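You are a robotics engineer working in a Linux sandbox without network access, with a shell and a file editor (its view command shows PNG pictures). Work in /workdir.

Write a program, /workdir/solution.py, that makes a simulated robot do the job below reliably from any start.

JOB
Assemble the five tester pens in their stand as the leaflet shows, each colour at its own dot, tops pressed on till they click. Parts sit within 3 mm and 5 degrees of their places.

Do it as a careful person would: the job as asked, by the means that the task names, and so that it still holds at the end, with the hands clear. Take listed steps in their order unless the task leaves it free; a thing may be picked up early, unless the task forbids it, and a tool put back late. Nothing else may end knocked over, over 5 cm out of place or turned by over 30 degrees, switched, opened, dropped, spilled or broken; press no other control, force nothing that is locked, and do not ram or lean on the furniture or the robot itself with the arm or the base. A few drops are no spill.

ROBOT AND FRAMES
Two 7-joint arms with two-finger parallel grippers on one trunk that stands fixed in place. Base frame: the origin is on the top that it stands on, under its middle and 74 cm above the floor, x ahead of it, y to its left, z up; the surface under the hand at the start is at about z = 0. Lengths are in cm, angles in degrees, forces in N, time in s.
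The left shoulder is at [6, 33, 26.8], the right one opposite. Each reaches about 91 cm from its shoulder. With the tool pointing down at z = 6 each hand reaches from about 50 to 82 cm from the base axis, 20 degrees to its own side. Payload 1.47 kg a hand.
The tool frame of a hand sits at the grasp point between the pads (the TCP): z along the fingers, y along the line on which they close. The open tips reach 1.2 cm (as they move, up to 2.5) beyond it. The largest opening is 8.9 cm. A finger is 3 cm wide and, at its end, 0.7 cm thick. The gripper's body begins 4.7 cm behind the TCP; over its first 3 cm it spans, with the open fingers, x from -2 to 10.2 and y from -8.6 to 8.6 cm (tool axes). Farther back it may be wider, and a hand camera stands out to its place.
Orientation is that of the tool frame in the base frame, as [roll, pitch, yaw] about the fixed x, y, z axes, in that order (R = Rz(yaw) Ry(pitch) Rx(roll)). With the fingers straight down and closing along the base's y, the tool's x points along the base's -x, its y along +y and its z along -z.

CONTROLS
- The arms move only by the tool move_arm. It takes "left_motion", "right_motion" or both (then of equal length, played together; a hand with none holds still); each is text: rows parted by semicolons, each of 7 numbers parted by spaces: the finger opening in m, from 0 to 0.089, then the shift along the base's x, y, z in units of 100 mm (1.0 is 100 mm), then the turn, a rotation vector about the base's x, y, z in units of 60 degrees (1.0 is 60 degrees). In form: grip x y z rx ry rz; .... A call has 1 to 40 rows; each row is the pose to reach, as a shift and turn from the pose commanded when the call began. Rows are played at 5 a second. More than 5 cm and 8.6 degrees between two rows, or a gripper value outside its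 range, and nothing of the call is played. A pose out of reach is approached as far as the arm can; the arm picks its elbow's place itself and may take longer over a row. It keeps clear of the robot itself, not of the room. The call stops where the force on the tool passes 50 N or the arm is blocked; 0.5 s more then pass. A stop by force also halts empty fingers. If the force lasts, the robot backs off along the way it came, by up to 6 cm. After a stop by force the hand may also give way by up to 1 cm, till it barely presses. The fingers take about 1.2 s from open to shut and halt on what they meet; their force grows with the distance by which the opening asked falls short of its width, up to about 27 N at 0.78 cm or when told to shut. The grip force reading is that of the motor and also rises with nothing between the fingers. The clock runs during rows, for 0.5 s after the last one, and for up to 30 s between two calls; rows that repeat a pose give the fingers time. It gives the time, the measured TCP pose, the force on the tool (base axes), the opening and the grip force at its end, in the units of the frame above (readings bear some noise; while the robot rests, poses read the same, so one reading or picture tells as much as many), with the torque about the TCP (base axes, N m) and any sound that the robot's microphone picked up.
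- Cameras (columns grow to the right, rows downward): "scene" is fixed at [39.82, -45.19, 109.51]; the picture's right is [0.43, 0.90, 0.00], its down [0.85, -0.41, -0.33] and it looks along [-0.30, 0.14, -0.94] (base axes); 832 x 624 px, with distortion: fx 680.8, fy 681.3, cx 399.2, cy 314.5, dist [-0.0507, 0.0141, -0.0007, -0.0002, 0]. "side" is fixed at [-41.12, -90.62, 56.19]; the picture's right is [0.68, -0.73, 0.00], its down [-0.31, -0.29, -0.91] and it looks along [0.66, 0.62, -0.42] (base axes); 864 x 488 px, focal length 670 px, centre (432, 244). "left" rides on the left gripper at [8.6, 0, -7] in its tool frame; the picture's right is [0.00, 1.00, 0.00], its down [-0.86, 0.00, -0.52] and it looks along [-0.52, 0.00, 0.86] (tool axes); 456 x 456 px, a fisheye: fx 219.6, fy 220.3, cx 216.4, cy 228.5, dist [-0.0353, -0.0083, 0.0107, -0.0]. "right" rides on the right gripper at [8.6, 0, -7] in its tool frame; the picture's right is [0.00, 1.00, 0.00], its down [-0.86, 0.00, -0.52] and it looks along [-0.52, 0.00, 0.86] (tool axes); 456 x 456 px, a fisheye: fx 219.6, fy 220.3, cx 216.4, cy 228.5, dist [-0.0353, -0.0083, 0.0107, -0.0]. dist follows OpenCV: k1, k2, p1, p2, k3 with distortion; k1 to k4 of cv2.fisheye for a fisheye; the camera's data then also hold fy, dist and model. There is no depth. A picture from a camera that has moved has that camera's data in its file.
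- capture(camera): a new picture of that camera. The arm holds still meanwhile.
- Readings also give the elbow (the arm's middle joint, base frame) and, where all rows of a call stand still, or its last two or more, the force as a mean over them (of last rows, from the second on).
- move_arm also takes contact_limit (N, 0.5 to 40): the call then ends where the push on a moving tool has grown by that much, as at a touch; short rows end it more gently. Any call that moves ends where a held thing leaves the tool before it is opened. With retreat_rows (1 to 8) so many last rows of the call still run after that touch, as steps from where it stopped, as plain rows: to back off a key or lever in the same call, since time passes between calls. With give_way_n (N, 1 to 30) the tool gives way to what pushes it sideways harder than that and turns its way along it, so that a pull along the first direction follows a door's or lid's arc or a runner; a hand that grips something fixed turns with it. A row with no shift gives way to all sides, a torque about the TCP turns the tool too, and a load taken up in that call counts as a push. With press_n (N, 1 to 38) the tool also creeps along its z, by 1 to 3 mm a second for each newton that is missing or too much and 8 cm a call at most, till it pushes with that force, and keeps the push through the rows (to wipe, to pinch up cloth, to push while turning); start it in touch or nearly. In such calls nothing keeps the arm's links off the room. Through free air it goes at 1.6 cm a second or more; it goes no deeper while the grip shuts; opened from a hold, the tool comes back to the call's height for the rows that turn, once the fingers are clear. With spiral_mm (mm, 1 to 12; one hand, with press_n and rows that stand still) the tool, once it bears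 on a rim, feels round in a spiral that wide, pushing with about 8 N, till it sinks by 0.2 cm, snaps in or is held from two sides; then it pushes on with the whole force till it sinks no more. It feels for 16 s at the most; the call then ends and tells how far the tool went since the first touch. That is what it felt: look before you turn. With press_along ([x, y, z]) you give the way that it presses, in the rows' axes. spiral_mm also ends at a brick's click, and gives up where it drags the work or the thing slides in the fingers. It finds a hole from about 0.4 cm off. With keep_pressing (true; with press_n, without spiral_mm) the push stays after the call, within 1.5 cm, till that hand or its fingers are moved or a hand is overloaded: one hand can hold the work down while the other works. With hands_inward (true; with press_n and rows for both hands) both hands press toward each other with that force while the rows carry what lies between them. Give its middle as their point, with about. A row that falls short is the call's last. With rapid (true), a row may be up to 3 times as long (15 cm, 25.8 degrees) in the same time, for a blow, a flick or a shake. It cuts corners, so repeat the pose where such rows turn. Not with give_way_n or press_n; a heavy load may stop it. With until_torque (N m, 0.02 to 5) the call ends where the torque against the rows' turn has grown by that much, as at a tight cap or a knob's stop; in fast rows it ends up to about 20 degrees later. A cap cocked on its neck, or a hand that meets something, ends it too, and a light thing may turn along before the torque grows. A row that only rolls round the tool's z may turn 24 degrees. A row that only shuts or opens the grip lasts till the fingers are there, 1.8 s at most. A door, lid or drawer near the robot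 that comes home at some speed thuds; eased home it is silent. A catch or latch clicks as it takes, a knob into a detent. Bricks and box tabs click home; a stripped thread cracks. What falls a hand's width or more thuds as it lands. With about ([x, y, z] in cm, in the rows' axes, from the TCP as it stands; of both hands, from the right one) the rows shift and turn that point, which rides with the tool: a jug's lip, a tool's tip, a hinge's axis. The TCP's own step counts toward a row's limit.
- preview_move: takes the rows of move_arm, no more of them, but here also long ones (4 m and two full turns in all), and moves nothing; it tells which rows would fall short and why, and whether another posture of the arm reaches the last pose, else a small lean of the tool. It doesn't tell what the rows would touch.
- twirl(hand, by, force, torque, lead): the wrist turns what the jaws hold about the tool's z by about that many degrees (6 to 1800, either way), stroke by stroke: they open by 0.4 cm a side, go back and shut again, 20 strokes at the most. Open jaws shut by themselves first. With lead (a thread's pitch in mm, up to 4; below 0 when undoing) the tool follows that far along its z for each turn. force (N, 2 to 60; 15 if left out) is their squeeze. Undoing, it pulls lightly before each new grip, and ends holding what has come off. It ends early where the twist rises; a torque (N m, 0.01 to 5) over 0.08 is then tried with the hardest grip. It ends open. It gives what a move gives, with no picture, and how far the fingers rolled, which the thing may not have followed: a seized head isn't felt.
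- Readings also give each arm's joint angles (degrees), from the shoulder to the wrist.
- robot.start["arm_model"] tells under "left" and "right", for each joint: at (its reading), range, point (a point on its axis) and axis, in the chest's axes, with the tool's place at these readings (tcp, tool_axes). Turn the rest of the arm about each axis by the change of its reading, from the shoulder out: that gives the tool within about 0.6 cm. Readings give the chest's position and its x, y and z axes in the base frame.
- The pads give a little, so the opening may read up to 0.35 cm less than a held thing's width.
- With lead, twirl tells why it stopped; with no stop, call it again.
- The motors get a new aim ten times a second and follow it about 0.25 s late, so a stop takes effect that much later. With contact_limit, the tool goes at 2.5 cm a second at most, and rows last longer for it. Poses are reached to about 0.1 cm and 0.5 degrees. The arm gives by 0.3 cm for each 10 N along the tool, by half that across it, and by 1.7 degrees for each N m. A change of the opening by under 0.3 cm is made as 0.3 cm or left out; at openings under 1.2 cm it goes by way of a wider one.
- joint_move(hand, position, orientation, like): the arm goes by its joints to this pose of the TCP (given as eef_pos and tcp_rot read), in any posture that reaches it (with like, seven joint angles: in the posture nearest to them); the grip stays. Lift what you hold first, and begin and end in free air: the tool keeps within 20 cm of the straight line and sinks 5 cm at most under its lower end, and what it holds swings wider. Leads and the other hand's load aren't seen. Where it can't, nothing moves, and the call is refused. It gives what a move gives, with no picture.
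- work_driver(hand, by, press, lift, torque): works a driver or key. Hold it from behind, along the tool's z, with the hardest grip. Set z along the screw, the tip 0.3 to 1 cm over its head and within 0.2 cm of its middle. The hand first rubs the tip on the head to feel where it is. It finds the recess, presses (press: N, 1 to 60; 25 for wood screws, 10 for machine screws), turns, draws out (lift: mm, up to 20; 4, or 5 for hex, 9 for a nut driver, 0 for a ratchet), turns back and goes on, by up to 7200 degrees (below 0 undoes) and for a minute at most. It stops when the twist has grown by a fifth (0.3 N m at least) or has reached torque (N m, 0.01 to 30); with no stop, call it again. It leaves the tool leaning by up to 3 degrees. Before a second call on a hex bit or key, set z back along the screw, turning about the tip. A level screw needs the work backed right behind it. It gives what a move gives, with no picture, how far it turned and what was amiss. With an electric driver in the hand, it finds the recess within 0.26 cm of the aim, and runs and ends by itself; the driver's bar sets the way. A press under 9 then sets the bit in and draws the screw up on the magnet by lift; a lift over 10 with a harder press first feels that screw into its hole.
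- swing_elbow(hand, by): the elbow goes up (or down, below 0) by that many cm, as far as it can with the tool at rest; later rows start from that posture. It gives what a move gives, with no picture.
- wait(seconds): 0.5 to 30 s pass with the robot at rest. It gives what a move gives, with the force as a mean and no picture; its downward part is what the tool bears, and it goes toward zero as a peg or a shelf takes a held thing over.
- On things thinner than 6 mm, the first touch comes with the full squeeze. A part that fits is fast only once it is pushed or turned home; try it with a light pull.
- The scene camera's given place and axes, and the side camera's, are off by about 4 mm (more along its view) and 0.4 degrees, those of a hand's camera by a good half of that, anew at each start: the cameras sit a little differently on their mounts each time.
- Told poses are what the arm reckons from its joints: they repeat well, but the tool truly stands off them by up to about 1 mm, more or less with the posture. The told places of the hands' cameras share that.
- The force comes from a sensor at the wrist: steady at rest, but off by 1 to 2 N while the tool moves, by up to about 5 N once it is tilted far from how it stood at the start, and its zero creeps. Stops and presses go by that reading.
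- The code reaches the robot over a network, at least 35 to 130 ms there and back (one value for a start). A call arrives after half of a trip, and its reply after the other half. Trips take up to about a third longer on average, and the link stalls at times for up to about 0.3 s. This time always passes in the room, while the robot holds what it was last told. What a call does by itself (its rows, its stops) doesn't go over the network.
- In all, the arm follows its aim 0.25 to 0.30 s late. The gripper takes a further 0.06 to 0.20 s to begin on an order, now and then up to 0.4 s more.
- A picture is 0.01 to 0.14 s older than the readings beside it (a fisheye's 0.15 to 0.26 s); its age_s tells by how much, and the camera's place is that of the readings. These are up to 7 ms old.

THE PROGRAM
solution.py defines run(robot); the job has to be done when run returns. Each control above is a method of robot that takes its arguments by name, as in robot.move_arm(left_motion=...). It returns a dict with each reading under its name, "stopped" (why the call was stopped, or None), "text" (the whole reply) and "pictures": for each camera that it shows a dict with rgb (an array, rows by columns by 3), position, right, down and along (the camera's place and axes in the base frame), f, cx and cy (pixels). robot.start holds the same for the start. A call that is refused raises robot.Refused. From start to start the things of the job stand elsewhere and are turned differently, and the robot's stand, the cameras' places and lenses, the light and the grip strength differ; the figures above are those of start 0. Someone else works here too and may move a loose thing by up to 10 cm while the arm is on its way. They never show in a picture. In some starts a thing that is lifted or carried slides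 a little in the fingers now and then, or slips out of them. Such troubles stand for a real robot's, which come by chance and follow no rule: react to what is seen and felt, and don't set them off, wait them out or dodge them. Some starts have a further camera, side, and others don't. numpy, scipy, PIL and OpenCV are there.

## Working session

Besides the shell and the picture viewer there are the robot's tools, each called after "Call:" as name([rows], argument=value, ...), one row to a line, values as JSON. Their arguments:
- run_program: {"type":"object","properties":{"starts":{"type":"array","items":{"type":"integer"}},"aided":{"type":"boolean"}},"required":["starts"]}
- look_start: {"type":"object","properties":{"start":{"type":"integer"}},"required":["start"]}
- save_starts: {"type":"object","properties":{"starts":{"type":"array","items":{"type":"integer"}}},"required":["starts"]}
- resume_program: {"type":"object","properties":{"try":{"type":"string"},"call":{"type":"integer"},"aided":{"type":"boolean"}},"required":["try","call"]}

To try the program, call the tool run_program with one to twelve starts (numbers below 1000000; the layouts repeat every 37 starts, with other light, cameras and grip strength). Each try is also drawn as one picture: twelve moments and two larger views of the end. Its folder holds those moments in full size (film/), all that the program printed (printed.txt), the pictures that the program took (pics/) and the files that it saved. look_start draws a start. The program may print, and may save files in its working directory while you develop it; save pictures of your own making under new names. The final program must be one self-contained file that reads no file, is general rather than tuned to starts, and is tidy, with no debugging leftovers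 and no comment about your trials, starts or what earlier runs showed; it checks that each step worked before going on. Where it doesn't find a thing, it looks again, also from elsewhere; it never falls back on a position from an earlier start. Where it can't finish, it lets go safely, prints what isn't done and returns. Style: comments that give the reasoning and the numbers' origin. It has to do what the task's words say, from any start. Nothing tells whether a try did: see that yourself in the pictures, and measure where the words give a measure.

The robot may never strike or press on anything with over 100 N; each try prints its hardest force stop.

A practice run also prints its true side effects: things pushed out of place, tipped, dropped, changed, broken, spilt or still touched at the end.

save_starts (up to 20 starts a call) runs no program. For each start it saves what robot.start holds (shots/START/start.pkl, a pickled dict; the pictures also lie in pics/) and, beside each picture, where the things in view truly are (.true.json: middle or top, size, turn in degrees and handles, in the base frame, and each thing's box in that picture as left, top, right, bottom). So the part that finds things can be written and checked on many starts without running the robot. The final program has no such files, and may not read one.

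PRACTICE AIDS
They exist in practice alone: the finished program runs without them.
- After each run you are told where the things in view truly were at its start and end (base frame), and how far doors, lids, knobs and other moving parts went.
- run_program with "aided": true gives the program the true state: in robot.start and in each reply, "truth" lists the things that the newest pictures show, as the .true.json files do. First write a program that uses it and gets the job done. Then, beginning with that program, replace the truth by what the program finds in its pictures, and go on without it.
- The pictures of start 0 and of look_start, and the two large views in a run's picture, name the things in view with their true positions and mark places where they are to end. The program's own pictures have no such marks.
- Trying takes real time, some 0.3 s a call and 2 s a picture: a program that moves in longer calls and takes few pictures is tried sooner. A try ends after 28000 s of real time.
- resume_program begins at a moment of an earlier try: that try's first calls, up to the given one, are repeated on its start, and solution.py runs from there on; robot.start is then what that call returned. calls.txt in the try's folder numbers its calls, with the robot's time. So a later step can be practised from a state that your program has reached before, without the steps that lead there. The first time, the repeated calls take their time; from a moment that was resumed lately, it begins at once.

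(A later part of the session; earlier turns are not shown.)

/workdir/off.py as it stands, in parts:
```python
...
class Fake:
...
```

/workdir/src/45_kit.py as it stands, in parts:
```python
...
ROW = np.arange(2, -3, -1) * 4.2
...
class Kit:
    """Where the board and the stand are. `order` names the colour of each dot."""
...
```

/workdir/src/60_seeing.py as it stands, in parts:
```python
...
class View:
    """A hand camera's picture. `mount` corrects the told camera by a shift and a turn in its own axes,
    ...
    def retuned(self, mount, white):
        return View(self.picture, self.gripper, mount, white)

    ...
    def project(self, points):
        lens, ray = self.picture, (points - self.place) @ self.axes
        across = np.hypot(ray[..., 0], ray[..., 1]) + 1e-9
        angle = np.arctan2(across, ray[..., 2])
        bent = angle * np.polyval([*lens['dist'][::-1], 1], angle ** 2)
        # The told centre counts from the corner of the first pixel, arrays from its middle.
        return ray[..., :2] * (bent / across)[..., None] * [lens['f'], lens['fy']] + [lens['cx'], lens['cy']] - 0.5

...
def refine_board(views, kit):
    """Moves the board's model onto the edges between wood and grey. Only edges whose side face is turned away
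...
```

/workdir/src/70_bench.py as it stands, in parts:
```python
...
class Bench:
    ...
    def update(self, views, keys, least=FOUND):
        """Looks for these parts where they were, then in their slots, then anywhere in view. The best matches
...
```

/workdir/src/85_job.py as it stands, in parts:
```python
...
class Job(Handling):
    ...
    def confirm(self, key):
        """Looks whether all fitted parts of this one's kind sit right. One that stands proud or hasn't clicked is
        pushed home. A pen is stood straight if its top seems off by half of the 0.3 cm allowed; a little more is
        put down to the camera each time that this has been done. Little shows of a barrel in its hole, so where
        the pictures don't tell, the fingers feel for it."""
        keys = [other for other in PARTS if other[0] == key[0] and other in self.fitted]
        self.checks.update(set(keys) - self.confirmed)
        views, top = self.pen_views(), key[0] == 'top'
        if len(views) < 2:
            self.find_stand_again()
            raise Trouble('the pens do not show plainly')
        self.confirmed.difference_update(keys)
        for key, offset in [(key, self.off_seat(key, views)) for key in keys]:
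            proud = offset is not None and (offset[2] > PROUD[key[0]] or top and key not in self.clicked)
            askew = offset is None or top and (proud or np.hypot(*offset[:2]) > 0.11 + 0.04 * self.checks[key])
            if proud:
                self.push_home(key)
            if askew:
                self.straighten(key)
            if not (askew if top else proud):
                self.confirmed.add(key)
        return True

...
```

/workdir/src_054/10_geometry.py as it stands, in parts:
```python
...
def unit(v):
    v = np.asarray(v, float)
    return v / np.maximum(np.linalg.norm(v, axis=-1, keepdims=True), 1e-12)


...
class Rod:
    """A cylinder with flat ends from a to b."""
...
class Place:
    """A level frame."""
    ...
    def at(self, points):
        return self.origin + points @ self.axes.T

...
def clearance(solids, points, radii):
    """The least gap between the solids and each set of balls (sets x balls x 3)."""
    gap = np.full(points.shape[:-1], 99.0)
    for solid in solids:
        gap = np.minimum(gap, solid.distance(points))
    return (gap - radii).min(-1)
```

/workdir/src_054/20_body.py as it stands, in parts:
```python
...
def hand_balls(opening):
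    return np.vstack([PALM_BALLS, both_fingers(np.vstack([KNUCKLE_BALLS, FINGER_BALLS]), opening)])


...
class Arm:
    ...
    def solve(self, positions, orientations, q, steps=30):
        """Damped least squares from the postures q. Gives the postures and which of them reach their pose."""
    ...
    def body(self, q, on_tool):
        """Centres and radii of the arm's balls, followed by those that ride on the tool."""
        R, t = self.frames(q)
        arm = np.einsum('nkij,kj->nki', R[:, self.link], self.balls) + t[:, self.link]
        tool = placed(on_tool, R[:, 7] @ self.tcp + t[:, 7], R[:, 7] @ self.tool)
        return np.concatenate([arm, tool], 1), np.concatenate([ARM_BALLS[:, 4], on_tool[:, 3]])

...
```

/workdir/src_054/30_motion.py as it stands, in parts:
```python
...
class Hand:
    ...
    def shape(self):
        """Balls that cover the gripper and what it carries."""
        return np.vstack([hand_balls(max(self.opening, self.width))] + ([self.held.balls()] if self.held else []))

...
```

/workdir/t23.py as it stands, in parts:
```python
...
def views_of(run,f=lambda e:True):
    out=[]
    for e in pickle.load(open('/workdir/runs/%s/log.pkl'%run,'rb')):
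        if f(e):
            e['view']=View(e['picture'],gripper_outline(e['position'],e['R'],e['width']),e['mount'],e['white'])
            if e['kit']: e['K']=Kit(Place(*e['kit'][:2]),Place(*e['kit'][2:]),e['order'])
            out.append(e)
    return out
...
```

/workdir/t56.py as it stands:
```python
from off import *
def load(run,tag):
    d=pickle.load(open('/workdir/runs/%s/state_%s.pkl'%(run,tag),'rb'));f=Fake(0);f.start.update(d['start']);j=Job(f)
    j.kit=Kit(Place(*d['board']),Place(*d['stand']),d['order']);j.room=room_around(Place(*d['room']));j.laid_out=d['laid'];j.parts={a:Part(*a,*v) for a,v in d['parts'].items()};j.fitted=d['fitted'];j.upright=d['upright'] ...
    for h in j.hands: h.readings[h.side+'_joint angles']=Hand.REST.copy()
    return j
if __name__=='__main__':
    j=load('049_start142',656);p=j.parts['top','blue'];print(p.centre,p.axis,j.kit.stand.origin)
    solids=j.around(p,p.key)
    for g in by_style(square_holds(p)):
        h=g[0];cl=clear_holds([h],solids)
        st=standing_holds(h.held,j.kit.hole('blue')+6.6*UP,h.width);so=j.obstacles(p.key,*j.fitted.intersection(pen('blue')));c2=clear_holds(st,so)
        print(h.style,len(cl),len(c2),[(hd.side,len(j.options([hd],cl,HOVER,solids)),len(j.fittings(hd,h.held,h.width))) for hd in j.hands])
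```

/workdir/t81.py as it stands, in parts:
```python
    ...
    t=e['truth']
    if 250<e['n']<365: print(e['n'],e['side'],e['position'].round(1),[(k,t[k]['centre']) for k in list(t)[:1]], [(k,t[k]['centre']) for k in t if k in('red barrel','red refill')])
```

```bash
cd /workdir && grep -n "#35[0-6] " runs/058_start324/all.txt | cut -c1-200; cat off.py | head -40; cat > t82.py <<'E'
from t23 import *
import re
from t56 import load
j=load('058_start324','253');h=j.hands[0]
Q=[np.array(eval(re.findall(r'\[[^\]]*\]',l)[-1])) for l in open('runs/058_start324/all.txt') if re.match(r'  #35[0-4] ',l)]
so=[Rod([25.5,-30.5+y,1.3],[25.5,-30.5+y,11.8],.3) for y in ROW]
for a,b in zip(Q,Q[1:]):
    q=np.linspace(a,b,20);c,r=h.arm.body(q,hand_balls(2.0));print(clearance(so,c,r).round(1))
E
OMP_NUM_THREADS=1 python t82.py
```

```text
244:  #350 join l [21.93, -37.21, 15.04] F [-0.6, -0.3, 0.3] w 2.01 [] <genexpr> travel [46.0, 41.7, 34.8, 92.8, -0.5, 21.5, 13.8]
245:  #353 join l [28.46, -11.34, 11.65] F [-1.6, -7.1, 1.5] w 1.98 [] <genexpr> travel [43.9, 15.5, 11.2, 118.8, 26.6, 51.2, -51.1]
246:  #354 join l [28.31, -0.4, 15.51] F [-0.2, -0.2, 0.3] w 2.01 [] <genexpr> travel [37.9, 1.5, 2.4, 130.6, 34.6, 65.7, -94.4]
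import pickle,time,glob,sys
for f in sorted(glob.glob('/workdir/src/*.py')): exec(compile(open(f).read(),f,'exec'))
np.set_printoptions(precision=2,suppress=True,linewidth=170)
class Fake:
    class Refused(Exception): pass
    def __init__(s,i): s.start=pickle.load(open(f'/workdir/shots/{i}/start.pkl','rb'))
def mk(robot):
    rd=dict(robot.start);L=Hand(robot,'left',rd);R=Hand(robot,'right',rd);L.other=R;R.other=L;return L,R
[ 1.6  1.5  0.1 -0.5 -0.6 -0.9 -0.1  0.1 -0.1 -1.1 -0.2 -1.1 -0.7  0.3  1.7  3.1  4.5  5.9  7.2  8.5]
[ 8.5  9.2  9.6 10.  10.5 10.9 11.4 11.9 12.5 13.  13.6 14.2 14.8 15.4 16.  16.7 17.3 18.  18.5 19. ]
```

```bash
cd /workdir && cat > t83.py <<'E'
from t23 import *
import glob,os,time
runs=sorted(os.path.basename(os.path.dirname(p)) for p in glob.glob('runs/0[3-9]*/log.pkl'))
for run in runs[int(sys.argv[1])::2]:
    try: E=views_of(run,lambda e:e['n']<90 and e.get('kit') is not None)
    except Exception as x: continue
    E=[e for e in E if e['tag']=='look_at' and not e['order']]
    if len(E)<12: continue
    mw={e['side']:(e['mount'],e['white']) for e in E}
    V=[e['view'].retuned(*mw[e['side']]) for e in E]
    T={}
    for e in E: T.update(e['truth'])
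    R=[t['centre'] for k,t in T.items() if k.endswith('refill')]
    K=E[-1]['K'];b=K.board;b.origin[2]=K.stand.origin[2]-5
    ty=np.median([r[1] for r in R])+26 if len(R)==5 else K.stand.origin[1]
    out=[];t=time.time()
    for s in (-3,-1.5,0,1.5,3):
        k=Kit(Place(b.at(np.array([0,s,0])),b.yaw),K.stand,None);n=refine_board(V,k);out.append((n,k.board.origin[1]-ty))
    best=max(out)
    print(run,'rough %.1f'%(b.origin[1]-ty),' '.join('%d:%.2f'%o for o in out),'%.1fs'%(time.time()-t),'BAD' if abs(best[1])>.25 else '',flush=True)
E
(OMP_NUM_THREADS=1 timeout 550 python t83.py 0 > o0.txt 2>&1 &  OMP_NUM_THREADS=1 timeout 550 python t83.py 1 > o1.txt 2>&1; wait); cat o0.txt o1.txt | wc -l; grep -c BAD o0.txt o1.txt; cat o0.txt o1.txt | awk '{print $3}' | sort -n | uniq -c | tr '\n' ' '; echo; grep -h "BAD\|start324" o0.txt o1.txt | head; tail -8 o0.txt
```

```text
96
o0.txt:0
o1.txt:0
      1 -1.4       3 -1.0       4 -0.8      19 -0.6      14 -0.4      29 -0.2      13 -0.0       3 0.0       8 0.2       2 0.4 
058_start324 rough -1.4 876:-4.43 937:-2.53 921:-1.39 1042:-0.13 926:1.42 2.9s 
054_start224 rough -0.6 966:-2.74 965:-2.08 1079:-0.09 1077:-0.08 940:2.51 2.9s 
054_start261 rough -0.4 945:-2.81 929:-1.88 1057:-0.16 957:1.32 920:2.39 2.9s 
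058_start229 rough -0.2 910:-2.62 930:-1.95 1034:-0.06 928:1.48 883:2.65 2.7s 
058_start234 rough -0.2 950:-2.73 973:-1.41 1062:-0.16 951:1.45 918:2.56 2.8s 
058_start241 rough -0.0 982:-2.69 999:-1.41 1103:-0.10 997:1.39 949:2.55 2.8s 
058_start252 rough -0.2 910:-2.68 901:-1.72 1018:-0.11 924:1.40 889:2.57 2.8s 
058_start255 rough -0.2 912:-2.68 930:-2.08 1038:-0.08 926:1.50 899:2.64 2.8s 
058_start324 rough -1.4 876:-4.43 937:-2.53 921:-1.39 1042:-0.13 926:1.42 2.9s 
```

View /workdir/runs/058_start298/film.png

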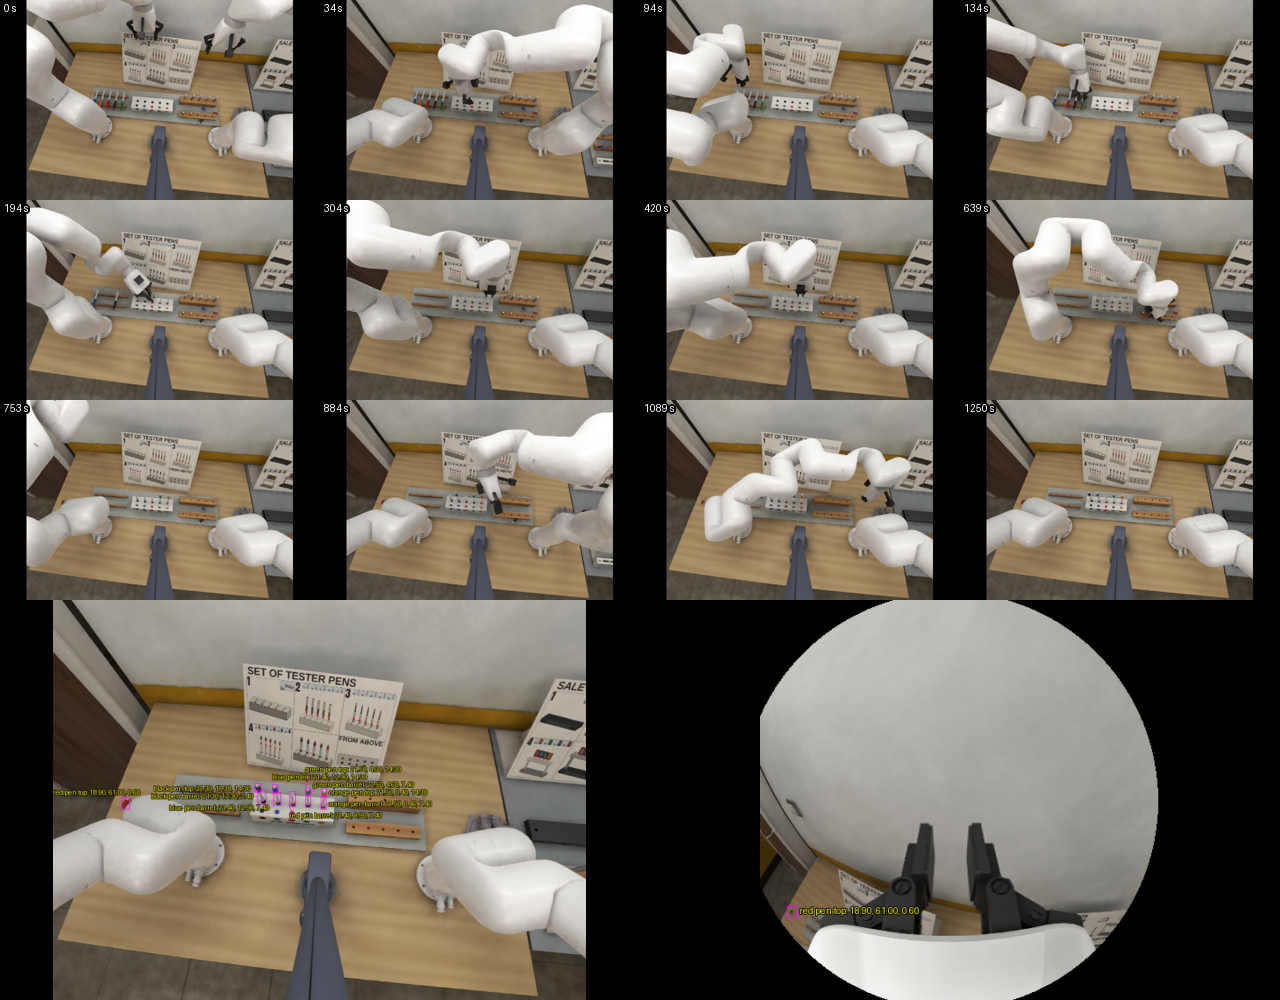

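```bash
cd /workdir && cat runs/058_start298/printed.txt | cut -c1-200; ls runs/058_start298 | tr '\n' ' '; cat t70.py
```

```text
  #440 join l [33.0, 37.8, 18.17] F [-2.7, -0.4, -7.2] w 0.0 ['heard: thud', 'stopped (left hand): the held thing left the tool; the commanded pose is now the measured one']
Setback: the left arm was stopped on its way
  #440 join l [33.0, 37.8, 18.17] F [-2.7, -0.4, -7.2] w 0.0 ['heard: thud', 'stopped (lef
Setback: the red top slipped from the fingers
  #441 search top red
#523 push r [  8.5  14.  -90.  -18. ] [-0.01  4.6 ] f 15 c1.7 gone 4.3
  #558 review stand [20.67  8.86  5.93] 0.7 board [21.64  9.    0.95] 0.6
  #601 LEANS blue top [-0.01  0.43 -0.03] tilt 2
#601 take top black l [ 0. 10.] c8.8/13 op 4.0 [-0.14 -0.05 -0.1 ] tilt 90
  #701 seat top blue 3 [0.02 0.45 0.01] true [-0.01  0.43 -0.03]
  #701 straighten top blue
  #720 straight blue top [-0.01 -0.17 -0.03] tilt 0
END missing [('top', 'red')] n 731 cpu 127
all.txt calls.txt film film.png log.pkl pics printed.txt solution.py state_250.pkl state_274.pkl state_297.pkl state_323.pkl state_348.pkl state_374.pkl state_378.pkl state_381.pkl state_385.pkl state_407.pkl state_426.pkl state_441.pkl state_454.pkl state_475.pkl state_480.pkl state_508.pkl state_523.pkl state_558.pkl state_577.pkl state_595.pkl state_601.pkl state_621.pkl state_624.pkl state_639.pkl state_649.pkl state_678.pkl state_683.pkl state_685.pkl state_688.pkl state_716.pkl state_barrel.pkl state_refill.pkl state_top.pkl from t56 import *
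import sys
for tag in sys.argv[2:]:
    j=load(sys.argv[1],tag)
    keys=[k for k in j.parts if k[0]=='top' and k not in j.fitted]
    print(tag,'board',j.kit.board.origin,'%.1f'%j.kit.board.yaw,j.laid_out)
    for k in keys:
        p=j.parts[k];print(' ',k,p.centre,'%.0f'%bearing(p.axis))
        solids=j.around(p,p.key)
        for name,hs in (('square',square_holds(p)),('loose',loose_holds(p))):
            cl=clear_holds(hs,solids)
            print('   ',name,len(hs),len(cl),'best cost %.1f'%(cl[0].cost if cl else 99),[(hd.side,sum(len(j.options([hd],g[:24],HOVER,solids)) for g in by_style(cl))) for hd in j.hands])
```

```bash
cd /workdir && grep "#43[4-9] \|#440 " runs/058_start298/all.txt | cut -c1-220; ls shots | tr '\n' ' '; cat > t84.py <<'E'
from off import *
import json
ims=[]
for s in map(int,sys.argv[1:]):
    st=Fake(s).start;p=st['pictures']['scene']
    T=json.load(open(glob.glob('shots/%d/pics/*scene.true.json'%s)[0])) if glob.glob('shots/%d/pics/*scene.true.json'%s) else None
    A=np.column_stack([p['right'],p['down'],p['along']]);K=np.array([[p['f'],0,p['cx']],[0,p.get('fy',p['f']),p['cy']],[0,0,1]])
    X,Y=np.meshgrid(np.arange(90,-50,-.4),np.arange(120,-80,-.4),indexing='ij');P=np.stack([X,Y,0*X],-1).reshape(-1,3)
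    c=(P-p['position'])@A
    uv=cv2.projectPoints(c,np.zeros(3),np.zeros(3),K,np.array(p.get('dist',[0,0,0,0,0]),float))[0].reshape(*X.shape,2).astype(np.float32)
    im=cv2.remap(np.ascontiguousarray(p['rgb'][...,::-1]),uv,None,cv2.INTER_LINEAR)
    for y in range(-80,121,20): cv2.line(im,(int((120-y)/.4),0),(int((120-y)/.4),8),(0,255,255),1);cv2.putText(im,str(y),(int((120-y)/.4),20),0,.35,(0,255,255))
    for x in range(-40,90,20): cv2.putText(im,str(x),(0,int((90-x)/.4)),0,.35,(0,255,255))
    cv2.line(im,(int(58/.4),0),(int(58/.4),350),(255,0,255),1);cv2.putText(im,'start %d'%s,(400,340),0,.5,(0,255,255))
    ims.append(im)
cv2.imwrite('v/a.png',np.vstack([np.hstack(ims[i:i+3]) for i in range(0,len(ims),3)]))
E
OMP_NUM_THREADS=1 python t84.py 0 1 2 3 4 5 6 7 8
```

```text
  #434 move l [20.58, -31.01, 3.45] F [-0.4, -0.5, -1.1] w 4.35 [] lower take [59.4, 53.0, 26.2, 75.3, -24.6, 57.3, 69.7]
  #435 move l [20.57, -31.01, 3.46] F [-0.4, -0.5, -0.9] w 3.57 [] set_opening take [59.4, 52.9, 26.2, 75.3, -24.6, 57.3, 69.7]
  #436 move l [20.65, -30.98, 11.47] F [0.1, -0.1, -1.2] w 3.57 [] take f [59.0, 46.6, 27.8, 72.5, -21.6, 65.9, 68.0]
  #437 join l [36.18, -6.47, 26.0] F [0.2, -0.4, -1.1] w 3.57 [] <genexpr> travel [30.2, 6.9, 27.0, 103.8, -10.5, 73.2, 91.0]
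  #438 join l [33.32, 20.63, 27.29] F [0.1, -0.4, -1.1] w 3.57 [] <genexpr> travel [-2.5, -32.8, 30.2, 135.4, 0.7, 80.5, 114.0]
  #439 join l [32.9, 25.29, 25.6] F [0.0, 0.0, -1.0] w 3.57 [] <genexpr> travel [-8.0, -36.3, 27.9, 140.8, 1.9, 79.2, 115.2]
  #440 join l [33.0, 37.8, 18.17] F [-2.7, -0.4, -7.2] w 0.0 ['heard: thud', 'stopped (left hand): the held thing left the tool; the commanded pose is now the measured one'] <genexpr> travel [-22.8, -33.3, 16.9, 153.0, 2
0 1 10 11 12 13 14 15 16 17 18 19 2 20 21 22 23 24 25 26 27 28 29 3 30 31 32 33 34 35 36 4 5 6 7 8 9 
```

View /workdir/v/a.png

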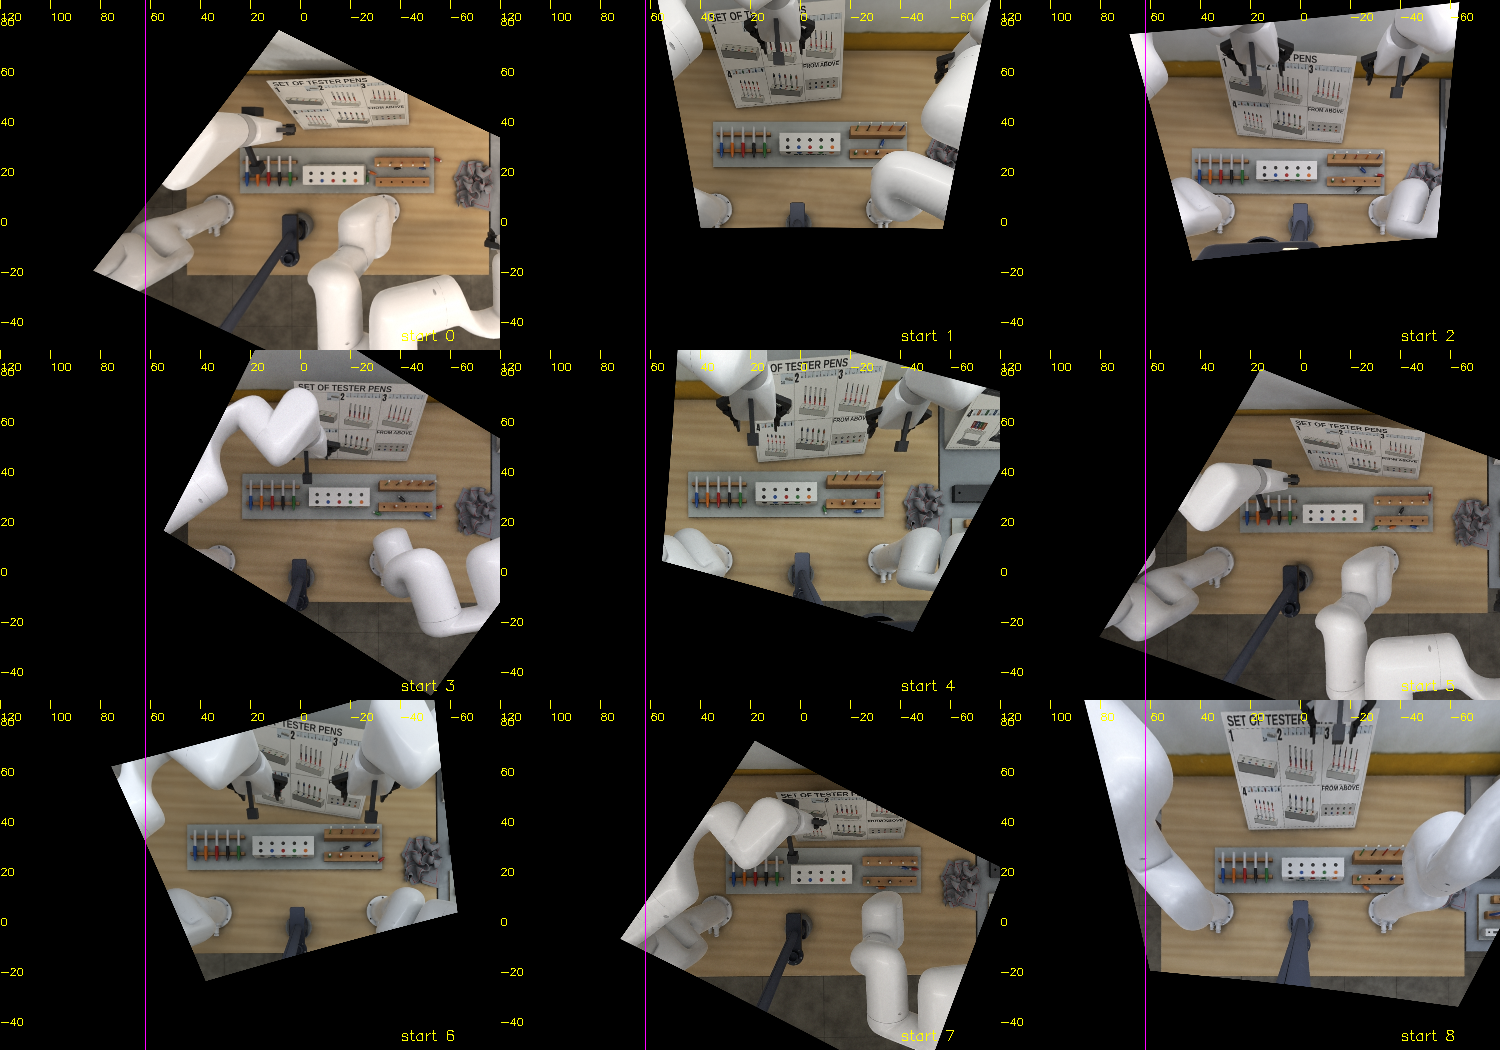

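```bash
cd /workdir && python - <<'E'
import pickle,cv2,numpy as np
ims=[]
for s in range(37):
    st=pickle.load(open(f'shots/{s}/start.pkl','rb'))
    if 'side' in st['pictures']:
        p=st['pictures']['side'];print(s,np.round(p['position']),np.round(p['along'],2))
        im=cv2.resize(np.ascontiguousarray(p['rgb'][...,::-1]),(648,366));cv2.putText(im,str(s),(5,20),0,.7,(0,255,255));ims.append(im)
cv2.imwrite('v/a.png',np.vstack([np.hstack(ims[i:i+2]) for i in range(0,6,2)]))
E
```

```text
0 [-41. -91.  56.] [ 0.66  0.62 -0.42]
1 [ 11. -67.  82.] [ 0.23  0.58 -0.78]
2 [11. 75. 68.] [ 0.15 -0.72 -0.68]
3 [ -24. -141.   42.] [ 0.37  0.91 -0.21]
4 [26. 97. 98.] [-0.01 -0.69 -0.72]
5 [ -89. -152.   57.] [ 0.63  0.74 -0.24]
6 [11. 70. 73.] [ 0.25 -0.64 -0.72]
7 [ -62. -167.   75.] [ 0.43  0.84 -0.34]
8 [ 26. -98.  83.] [-0.09  0.74 -0.67]
9 [ 32. -82.  95.] [-0.18  0.56 -0.81]
10 [ 31. 132. 116.] [-0.09 -0.77 -0.63]
11 [ -11. -113.   45.] [ 0.33  0.87 -0.36]
12 [ -66. -121.  128.] [ 0.52  0.58 -0.63]
13 [38. 74. 69.] [-0.14 -0.74 -0.66]
14 [ -2. -46.  82.] [ 0.33  0.52 -0.79]
15 [  -4. -116.   36.] [ 0.34  0.91 -0.26]
16 [34. 66. 77.] [-0.12 -0.67 -0.73]
17 [ 46. -93.  82.] [-0.35  0.63 -0.69]
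18 [ -16. -112.   42.] [ 0.38  0.88 -0.28]
19 [ -40. -133.   67.] [ 0.42  0.82 -0.38]
20 [  28. -114.  118.] [ 0.04  0.66 -0.75]
21 [-16.  31.  97.] [ 0.34 -0.44 -0.83]
22 [27. 70. 76.] [-0.03 -0.68 -0.73]
23 [20. 79. 63.] [ 0.01 -0.81 -0.59]
24 [-14. -49.  79.] [ 0.42  0.56 -0.71]
25 [-33. -99.  51.] [ 0.54  0.74 -0.4 ]
26 [10. 66. 41.] [ 0.29 -0.89 -0.36]
27 [ -49. -174.   64.] [ 0.4   0.87 -0.3 ]
28 [  11. -117.   80.] [ 0.04  0.85 -0.53]
29 [27. 69. 76.] [-0.04 -0.69 -0.72]
30 [-48.  39.  35.] [ 0.75 -0.62 -0.21]
31 [ 33. -72.  65.] [-0.13  0.77 -0.62]
32 [-30. -50. 114.] [ 0.44  0.38 -0.81]
33 [ 47. -84.  88.] [-0.36  0.51 -0.78]
34 [ -78. -154.   71.] [ 0.57  0.75 -0.33]
35 [19. 71. 77.] [ 0.06 -0.68 -0.73]
36 [ -20. -109.   46.] [ 0.41  0.85 -0.34]
```

View /workdir/v/a.png

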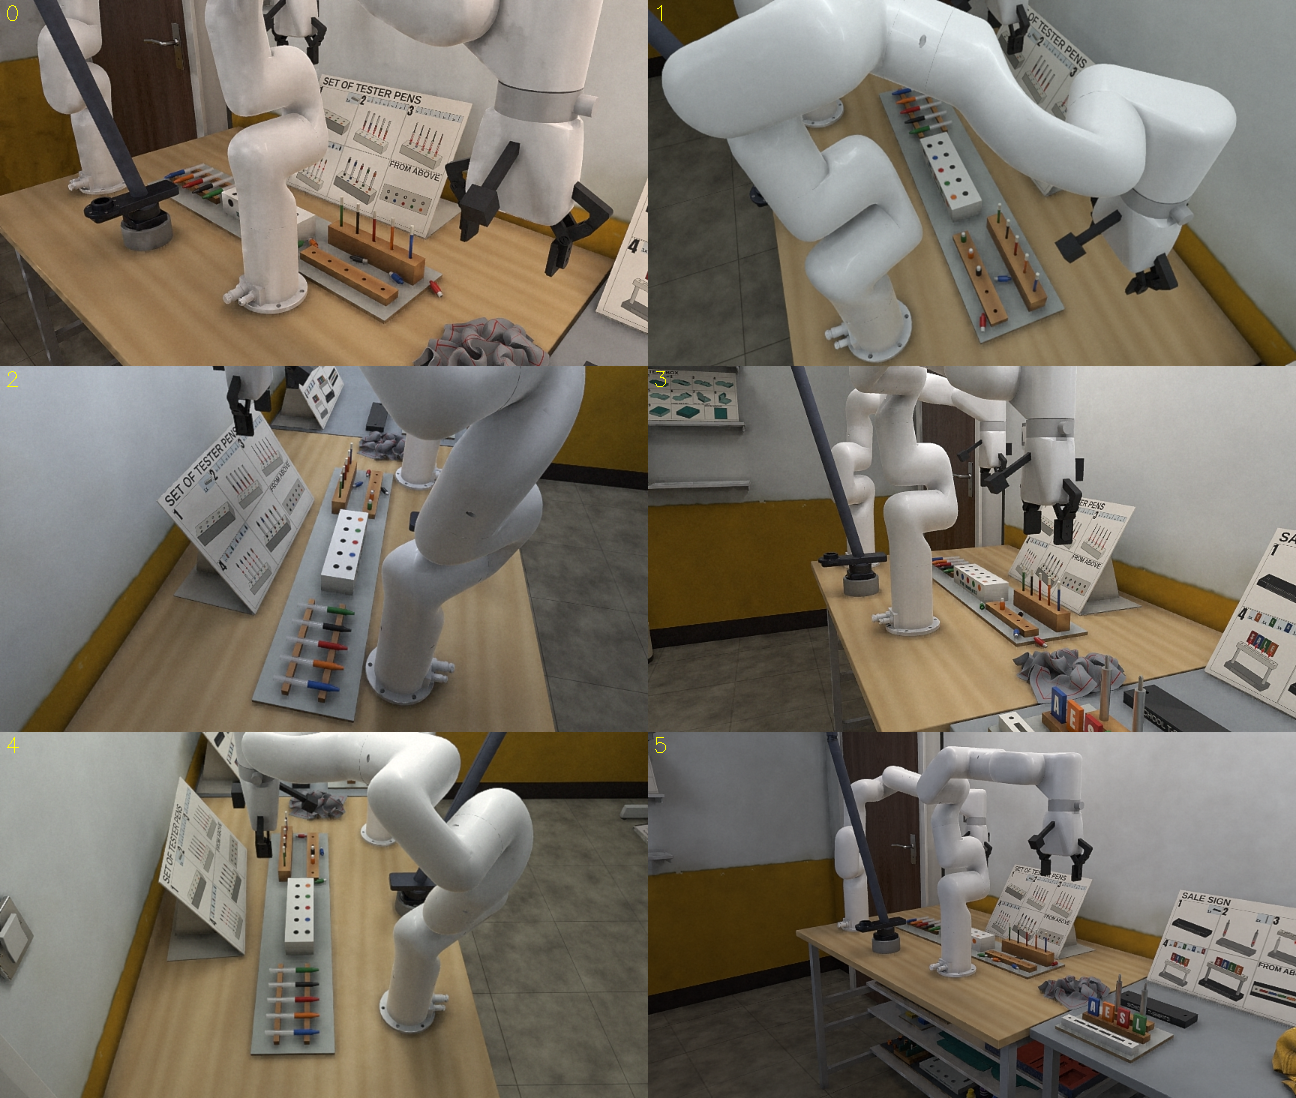

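```bash
cd /workdir && ls shots/0 shots/0/pics; python - <<'E'
import pickle,cv2,numpy as np,json,glob
def ray(s,uv):
    st=pickle.load(open(f'shots/{s}/start.pkl','rb'));p=st['pictures']['side']
    T=[t for f in glob.glob(f'shots/{s}/**/*.true.json',recursive=True) for t in (lambda d:d if isinstance(d,list) else d.get('things',[]))(json.load(open(f)))]
    R=np.array([t['centre'] for t in T if t['name'].endswith('refill')]);b=np.array([np.median(R[:,0])-3.75,(R[:,1].max()+R[:,1].min())/2+26,0])
    h,w=p['rgb'].shape[:2];u,v=uv[0]*w/648,uv[1]*h/366
    d=np.column_stack([p['right'],p['down'],p['along']])@[(u-p['cx'])/p['f'],(v-p['cy'])/p['f'],1]
    return np.array(p['position'])-b,d/np.linalg.norm(d)
def tri(rs):
    A=sum(np.eye(3)-np.outer(d,d) for o,d in rs);b=sum((np.eye(3)-np.outer(d,d))@o for o,d in rs);x=np.linalg.solve(A,b)
    return x.round(1),[round(np.linalg.norm(np.cross(x-o,d)),1) for o,d in rs]
print('handle',tri([ray(0,(178,42)),ray(3,(322,86)),ray(5,(263,115))]))
o,d=ray(3,(100,278));print('floor/wall',o+d*(-74-o[2])/d[2])
o,d=ray(5,(60,268));print('floor/wall',o+d*(-74-o[2])/d[2])
E
```

```text
shots/0:
pics
start.pkl

shots/0/pics:
000_left.json
000_left.png
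000_left.true.json
000_right.json
000_right.png
000_right.true.json
000_scene.json
000_scene.png
000_scene.true.json
000_side.json
000_side.png
000_side.true.json
handle (array([15.8, 56.4, 33.6]), [np.float64(2.0), np.float64(5.3), np.float64(4.2)])
floor/wall [-72.79485199 178.95262845 -74.        ]
floor/wall [-51.72340174 198.5296592  -74.        ]
```

```bash
cd /workdir && python - <<'E'
import pickle,cv2,numpy as np,json,glob
ims=[]
for s in (0,3,5,11,15,18,19,25,27,34,36,7):
    st=pickle.load(open(f'shots/{s}/start.pkl','rb'));p=st['pictures']['side']
    T=[t for f in glob.glob(f'shots/{s}/**/*.true.json',recursive=True) for t in (lambda d:d if isinstance(d,list) else d.get('things',[]))(json.load(open(f)))]
    R=np.array([t['centre'] for t in T if t['name'].endswith('refill')]);b=np.array([np.median(R[:,0])-3.75,(R[:,1].max()+R[:,1].min())/2+26,0])
    A=np.column_stack([p['right'],p['down'],p['along']]);K=np.array([[p['f'],0,p['cx']],[0,p.get('fy',p['f']),p['cy']],[0,0,1]])
    im=np.ascontiguousarray(p['rgb'][...,::-1])
    for (x,y),col in (((40,62),(0,255,255)),((40,100),(255,0,255)),((0,100),(0,255,0)),((40,180),(255,255,0))):
        P=np.array([[x,y,z] for z in range(-74,100,4)])+b
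        uv=cv2.projectPoints((P-p['position'])@A,np.zeros(3),np.zeros(3),K,np.array(p.get('dist',[0,0,0,0,0]),float))[0].reshape(-1,2)
        for q in uv: cv2.circle(im,(int(q[0]),int(q[1])),2,col,-1)
    im=cv2.resize(im,(560,316));cv2.putText(im,str(s),(5,20),0,.7,(0,255,255));ims.append(im)
cv2.imwrite('v/a.png',np.vstack([np.hstack(ims[i:i+3]) for i in range(0,12,3)]))
E
```

```text
(no output)
```

View /workdir/v/a.png

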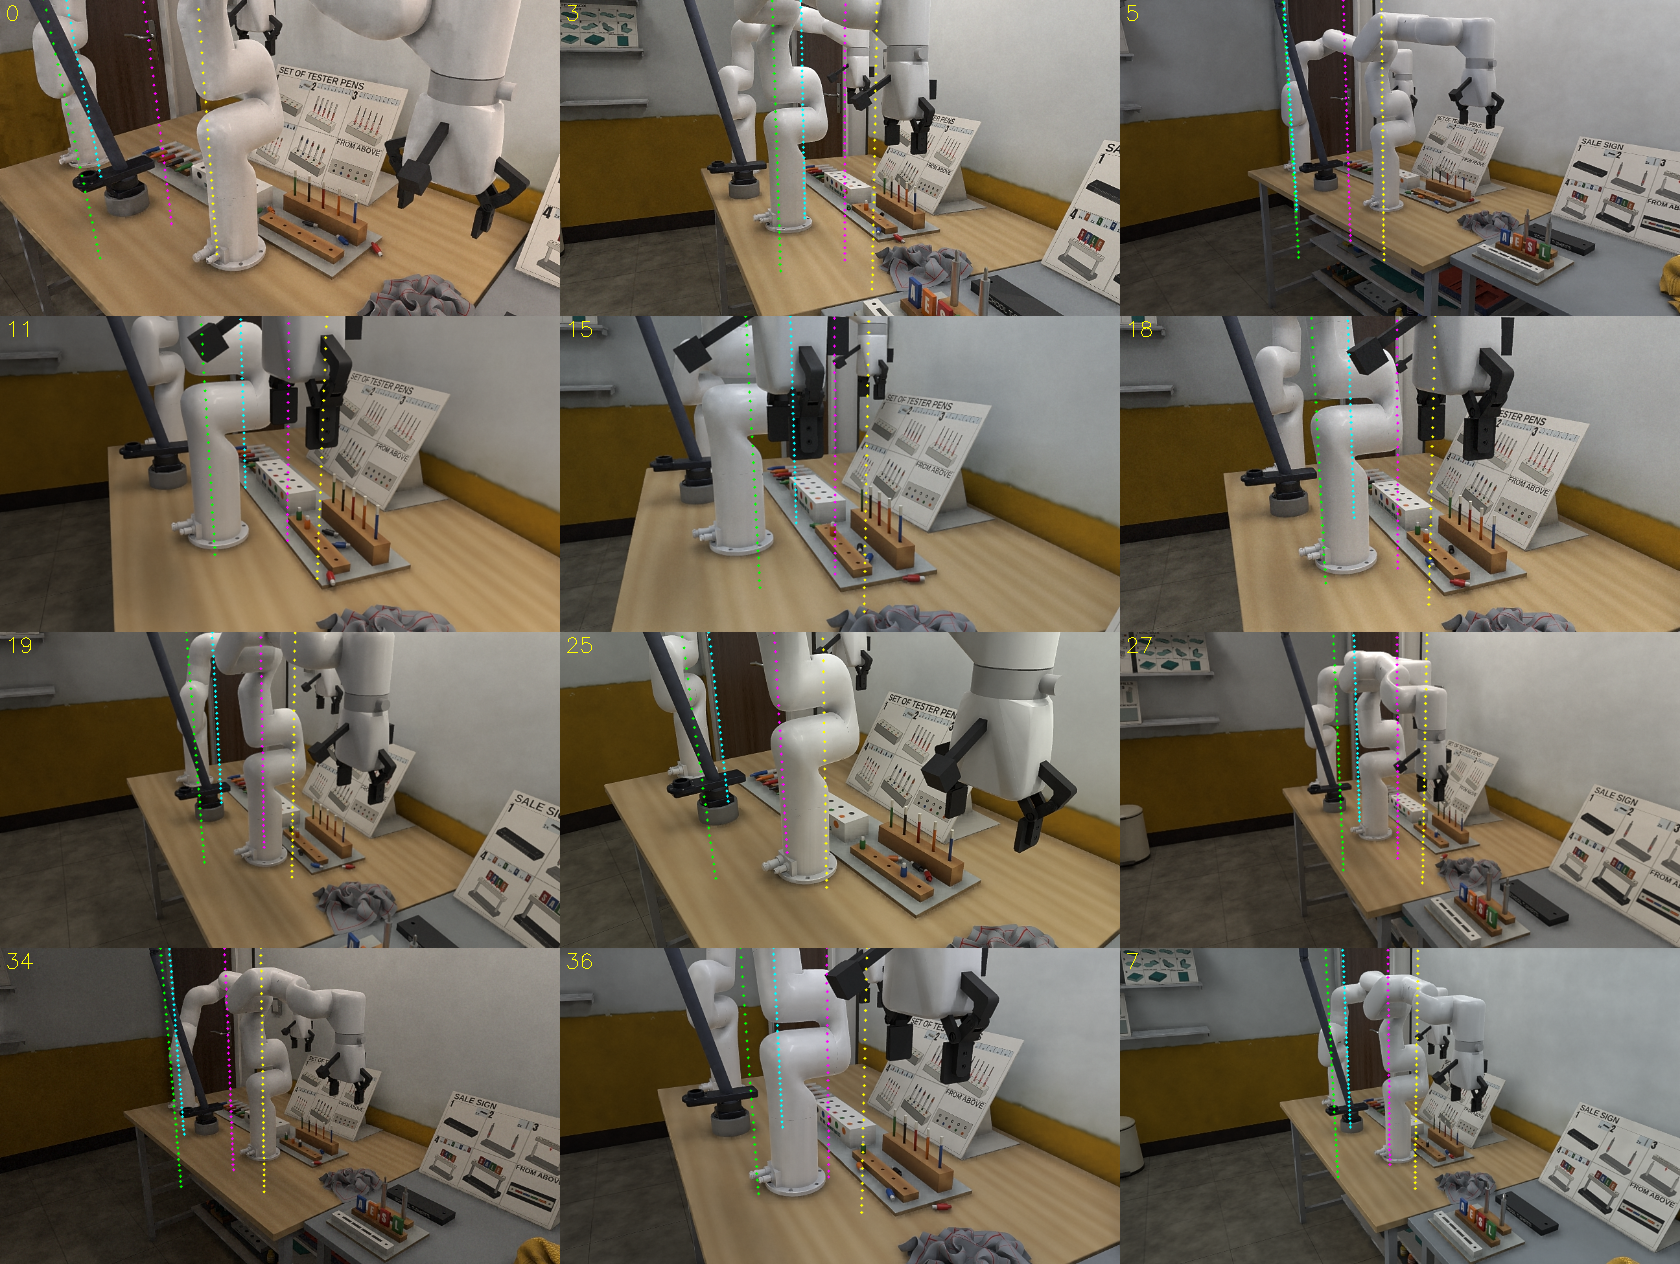

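```bash
cd /workdir && cat > t85.py <<'E'
from off import *
import os
ims=[]
for path in sorted(glob.glob('runs/0[45]*/log.pkl'))[::-1]:
    run=path.split('/')[1];s=int(run.split('start')[1])
    js=glob.glob('runs/%s/pics/*side.json'%run)
    if not js: continue
    import json;c=np.array(json.load(open(js[0]))['position'])
    if np.linalg.norm(c-[15,30,20])>75: continue
    for e in pickle.load(open(path,'rb')):
        v=View(e['picture'],[],e['mount'],e['white'])
        if unit(c-v.place)@v.axes[:,2]>.6:
            im=np.ascontiguousarray(e['picture']['rgb'][...,::-1]);cv2.circle(im,v.project(c).astype(int).tolist(),25,(0,255,255),1);ims.append(im);print(run,c);break
    if len(ims)>=3: break
for s in range(37):
    P=Fake(s).start['pictures']
    for a,b in (('scene','side'),('side','scene')):
        p=P[a];c=np.array(P[b]['position']);r=(c-p['position'])@np.column_stack([p['right'],p['down'],p['along']])
        uv=r[:2]/r[2]*p['f']+[p['cx'],p['cy']];h,w=p['rgb'].shape[:2]
        if r[2]>0 and 0<uv[0]<w and 0<uv[1]<h and len(ims)<6:
            im=np.ascontiguousarray(p['rgb'][...,::-1]);cv2.circle(im,uv.astype(int).tolist(),30,(0,255,255),2);ims.append(cv2.resize(im,(456,456)));print(s,a,c)
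if ims: cv2.imwrite('v/a.png',np.hstack(ims))
E
OMP_NUM_THREADS=1 timeout 300 python t85.py
```

```text
052_start164 [27.37 64.12 80.7 ]
048_start141 [-48.65  35.34  42.28]
047_start141 [-48.65  35.34  42.28]
```

View /workdir/v/a.png

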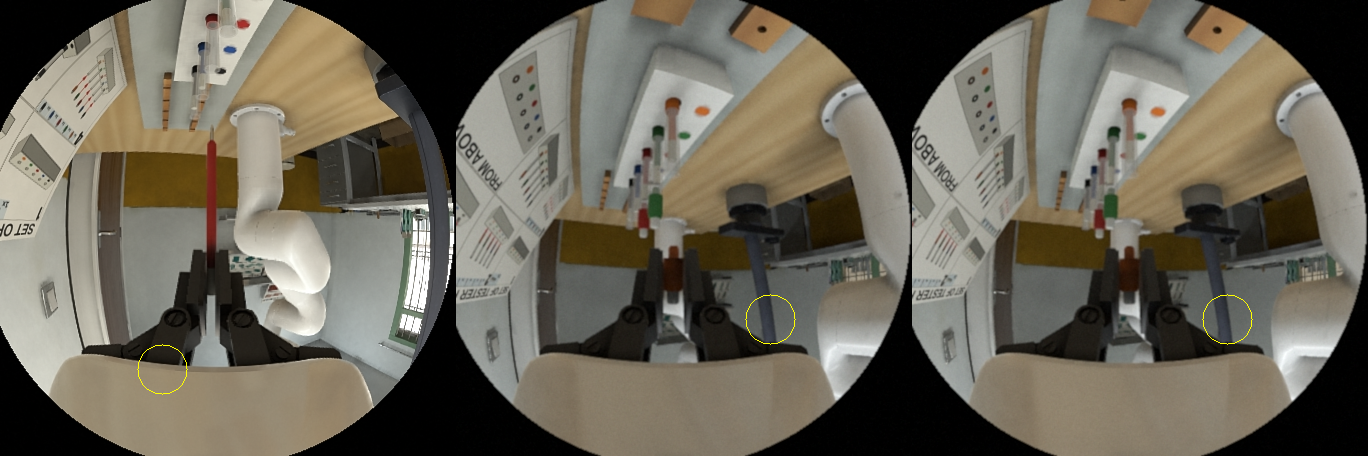

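```bash
cd /workdir && grep -H "left the tool" runs/0[3-5]*/all.txt | sed 's/runs\///; s/\/all.txt//; s/stopped.*left the tool[^]]*\]/LEFT/' | cut -c1-150
```

```text
032_start102:  #482 move l [21.28, -32.1, 4.65] F [0.4, 1.9, 4.1] w 0.96 ['LEFT set_opening f [61.8, 54.0, 23.6, 70.3, -22.0, 60.1, 82.0]
038_start12:  #425 move l [27.12, 11.43, 8.8] F [0.7, -0.1, 0.4] w 0.08 ["left joints allow a turn about the tool's z of: [30.0, -330.0]", 'LEFT reach
039_start12:  #403 join l [31.37, -26.89, 18.09] F [-0.3, 2.2, -4.3] w 0.0 ['LEFT <genexpr> travel [66.0, 39.6, 6.2, 68.9, -13.3, 72.8, 52.3]
040_start2:  #1187 join l [17.95, -21.9, 8.69] F [1.0, 2.4, 1.2] w 0.0 ['LEFT <genexpr> travel [48.6, 28.2, 31.9, 109.9, -21.3, 42.7, 43.3]
046_start126:  #490 move r [26.58, -46.53, 3.7] F [-0.2, -0.4, 0.1] w 1.23 ['LEFT set_opening take [40.1, -43.7, -79.4, 161.4, -59.4, 59.6, 14.6]
047_start129:  #512 join r [26.12, -52.07, 11.26] F [-0.3, -2.4, 1.1] w 0.0 ['LEFT <genexpr> travel [28.6, -51.7, -69.2, 151.1, -46.5, 74.5, -150.6]
047_start130:  #406 join r [19.75, -52.85, 10.71] F [0.1, 0.2, -0.1] w 0.0 ['LEFT <genexpr> travel [8.2, -55.3, -63.4, 158.7, -47.2, 74.8, -147.2]
048_start116:  #501 move r [24.34, 28.07, 10.57] F [0.7, -1.1, 0.4] w 0.36 ['LEFT take f [48.4, 57.3, 29.7, 58.7, 2.7, 80.7, -114.1]
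049_start124:  #468 join r [36.56, -31.43, 14.01] F [-0.5, -0.2, -1.2] w 0.44 ['heard: thud', 'LEFT <genexpr> travel [30.7, -12.7, -9.8, 146.8, -30.9,
049_start145:  #474 join r [17.46, -55.79, 10.91] F [-0.4, -0.2, 0.1] w 0.0 ['LEFT <genexpr> travel [8.8, -51.3, -71.7, 150.1, -41.1, 77.6, -137.0]
049_start145:  #551 move r [27.4, 26.94, 10.79] F [0.4, -0.6, 0.5] w 0.0 ['LEFT reach set_down [59.8, 35.2, 10.3, 90.7, 2.8, 48.5, -53.7]
049_start147:  #547 move r [24.44, -57.63, 8.86] F [0.5, 0.0, -1.6] w 0.0 ['LEFT reach set_down [27.5, -48.3, -78.9, 147.3, -50.5, 69.4, -147.4]
051_start149:  #524 move r [29.52, 1.0, 16.31] F [0.1, 0.0, 0.1] w 0.0 ['LEFT feel f [82.3, 21.3, 4.8, 123.1, -60.6, 93.9, 149.1]
051_start158:  #513 join l [46.2, 1.64, 37.49] F [2.5, 3.7, 0.7] w 0.0 ['heard: thud, thud', 'LEFT f <genexpr> [45.3, 2.8, 5.6, 94.2, -28.7, 82.6, -6.
051_start158:  #538 join l [39.39, 1.44, 32.32] F [-0.3, 0.0, 0.0] w 0.0 ['heard: thud, thud', 'LEFT f <genexpr> [80.6, -8.8, -32.7, 110.2, -9.0, 73.6
053_start185:  #414 join r [29.23, -42.76, 10.84] F [0.6, 0.7, 0.7] w 0.49 ['LEFT <genexpr> travel [38.4, -42.7, -70.0, 152.0, -27.7, 68.2, -90.9]
053_start185:  #729 move l [20.79, -28.03, 8.87] F [-1.1, 0.4, -1.0] w 0.0 ['LEFT take f [62.7, 50.2, 24.6, 68.2, -22.7, 75.6, -11.9]
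053_start217:  #618 join l [28.19, 22.25, 18.89] F [0.1, 0.2, -0.1] w 0.0 ['heard: thud', 'LEFT <genexpr> travel [3.5, -22.4, 40.6, 143.5, -11.4, 82.3
053_start217:  #664 join l [19.62, 15.32, 19.25] F [0.4, 0.0, -1.2] w 0.39 ['heard: thud', 'LEFT <genexpr> travel [-28.6, -16.6, 14.8, 166.8, 54.8, 10
054_start261:  #381 move l [17.47, -12.13, 13.62] F [0.1, 0.1, -0.7] w 0.29 ['LEFT take f [93.0, 6.2, -17.7, 126.0, 3.1, 48.0, -91.6]
054_start287:  #751 move r [19.81, -44.01, 9.4] F [0.3, -0.5, 1.1] w 0.0 ['heard: thud', 'LEFT reach set_down [59.7, -45.2, -75.0, 154.6, 134.1, -61.5
058_start222:  #569 join r [24.52, -53.53, 10.85] F [0.6, -1.1, -0.2] w 0.0 ['LEFT <genexpr> travel [26.2, -82.1, -70.0, 157.2, -68.0, 90.4, -122.6]
058_start222:  #651 join r [33.35, -18.18, 24.41] F [-3.7, 8.1, -3.3] w 0.36 ['heard: thud', 'LEFT <genexpr> travel [56.6, 6.8, -10.9, 113.4, -20.9, 1
058_start222:  #876 move r [26.11, 27.95, 11.03] F [0.4, -0.7, -0.6] w 0.32 ['LEFT take f [92.6, 32.4, -20.0, 100.9, -10.2, 33.4, 54.8]
058_start298:  #440 join l [33.0, 37.8, 18.17] F [-2.7, -0.4, -7.2] w 0.0 ['heard: thud', 'LEFT <genexpr> travel [-22.8, -33.3, 16.9, 153.0, 2.0, 64.6
058_start324:  #5086 join l [20.51, 33.36, 15.96] F [0.0, 2.1, -0.8] w 1.94 ['LEFT <genexpr> travel [-9.8, -31.4, 22.1, 156.9, -1.3, 87.3, 136.9]
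```

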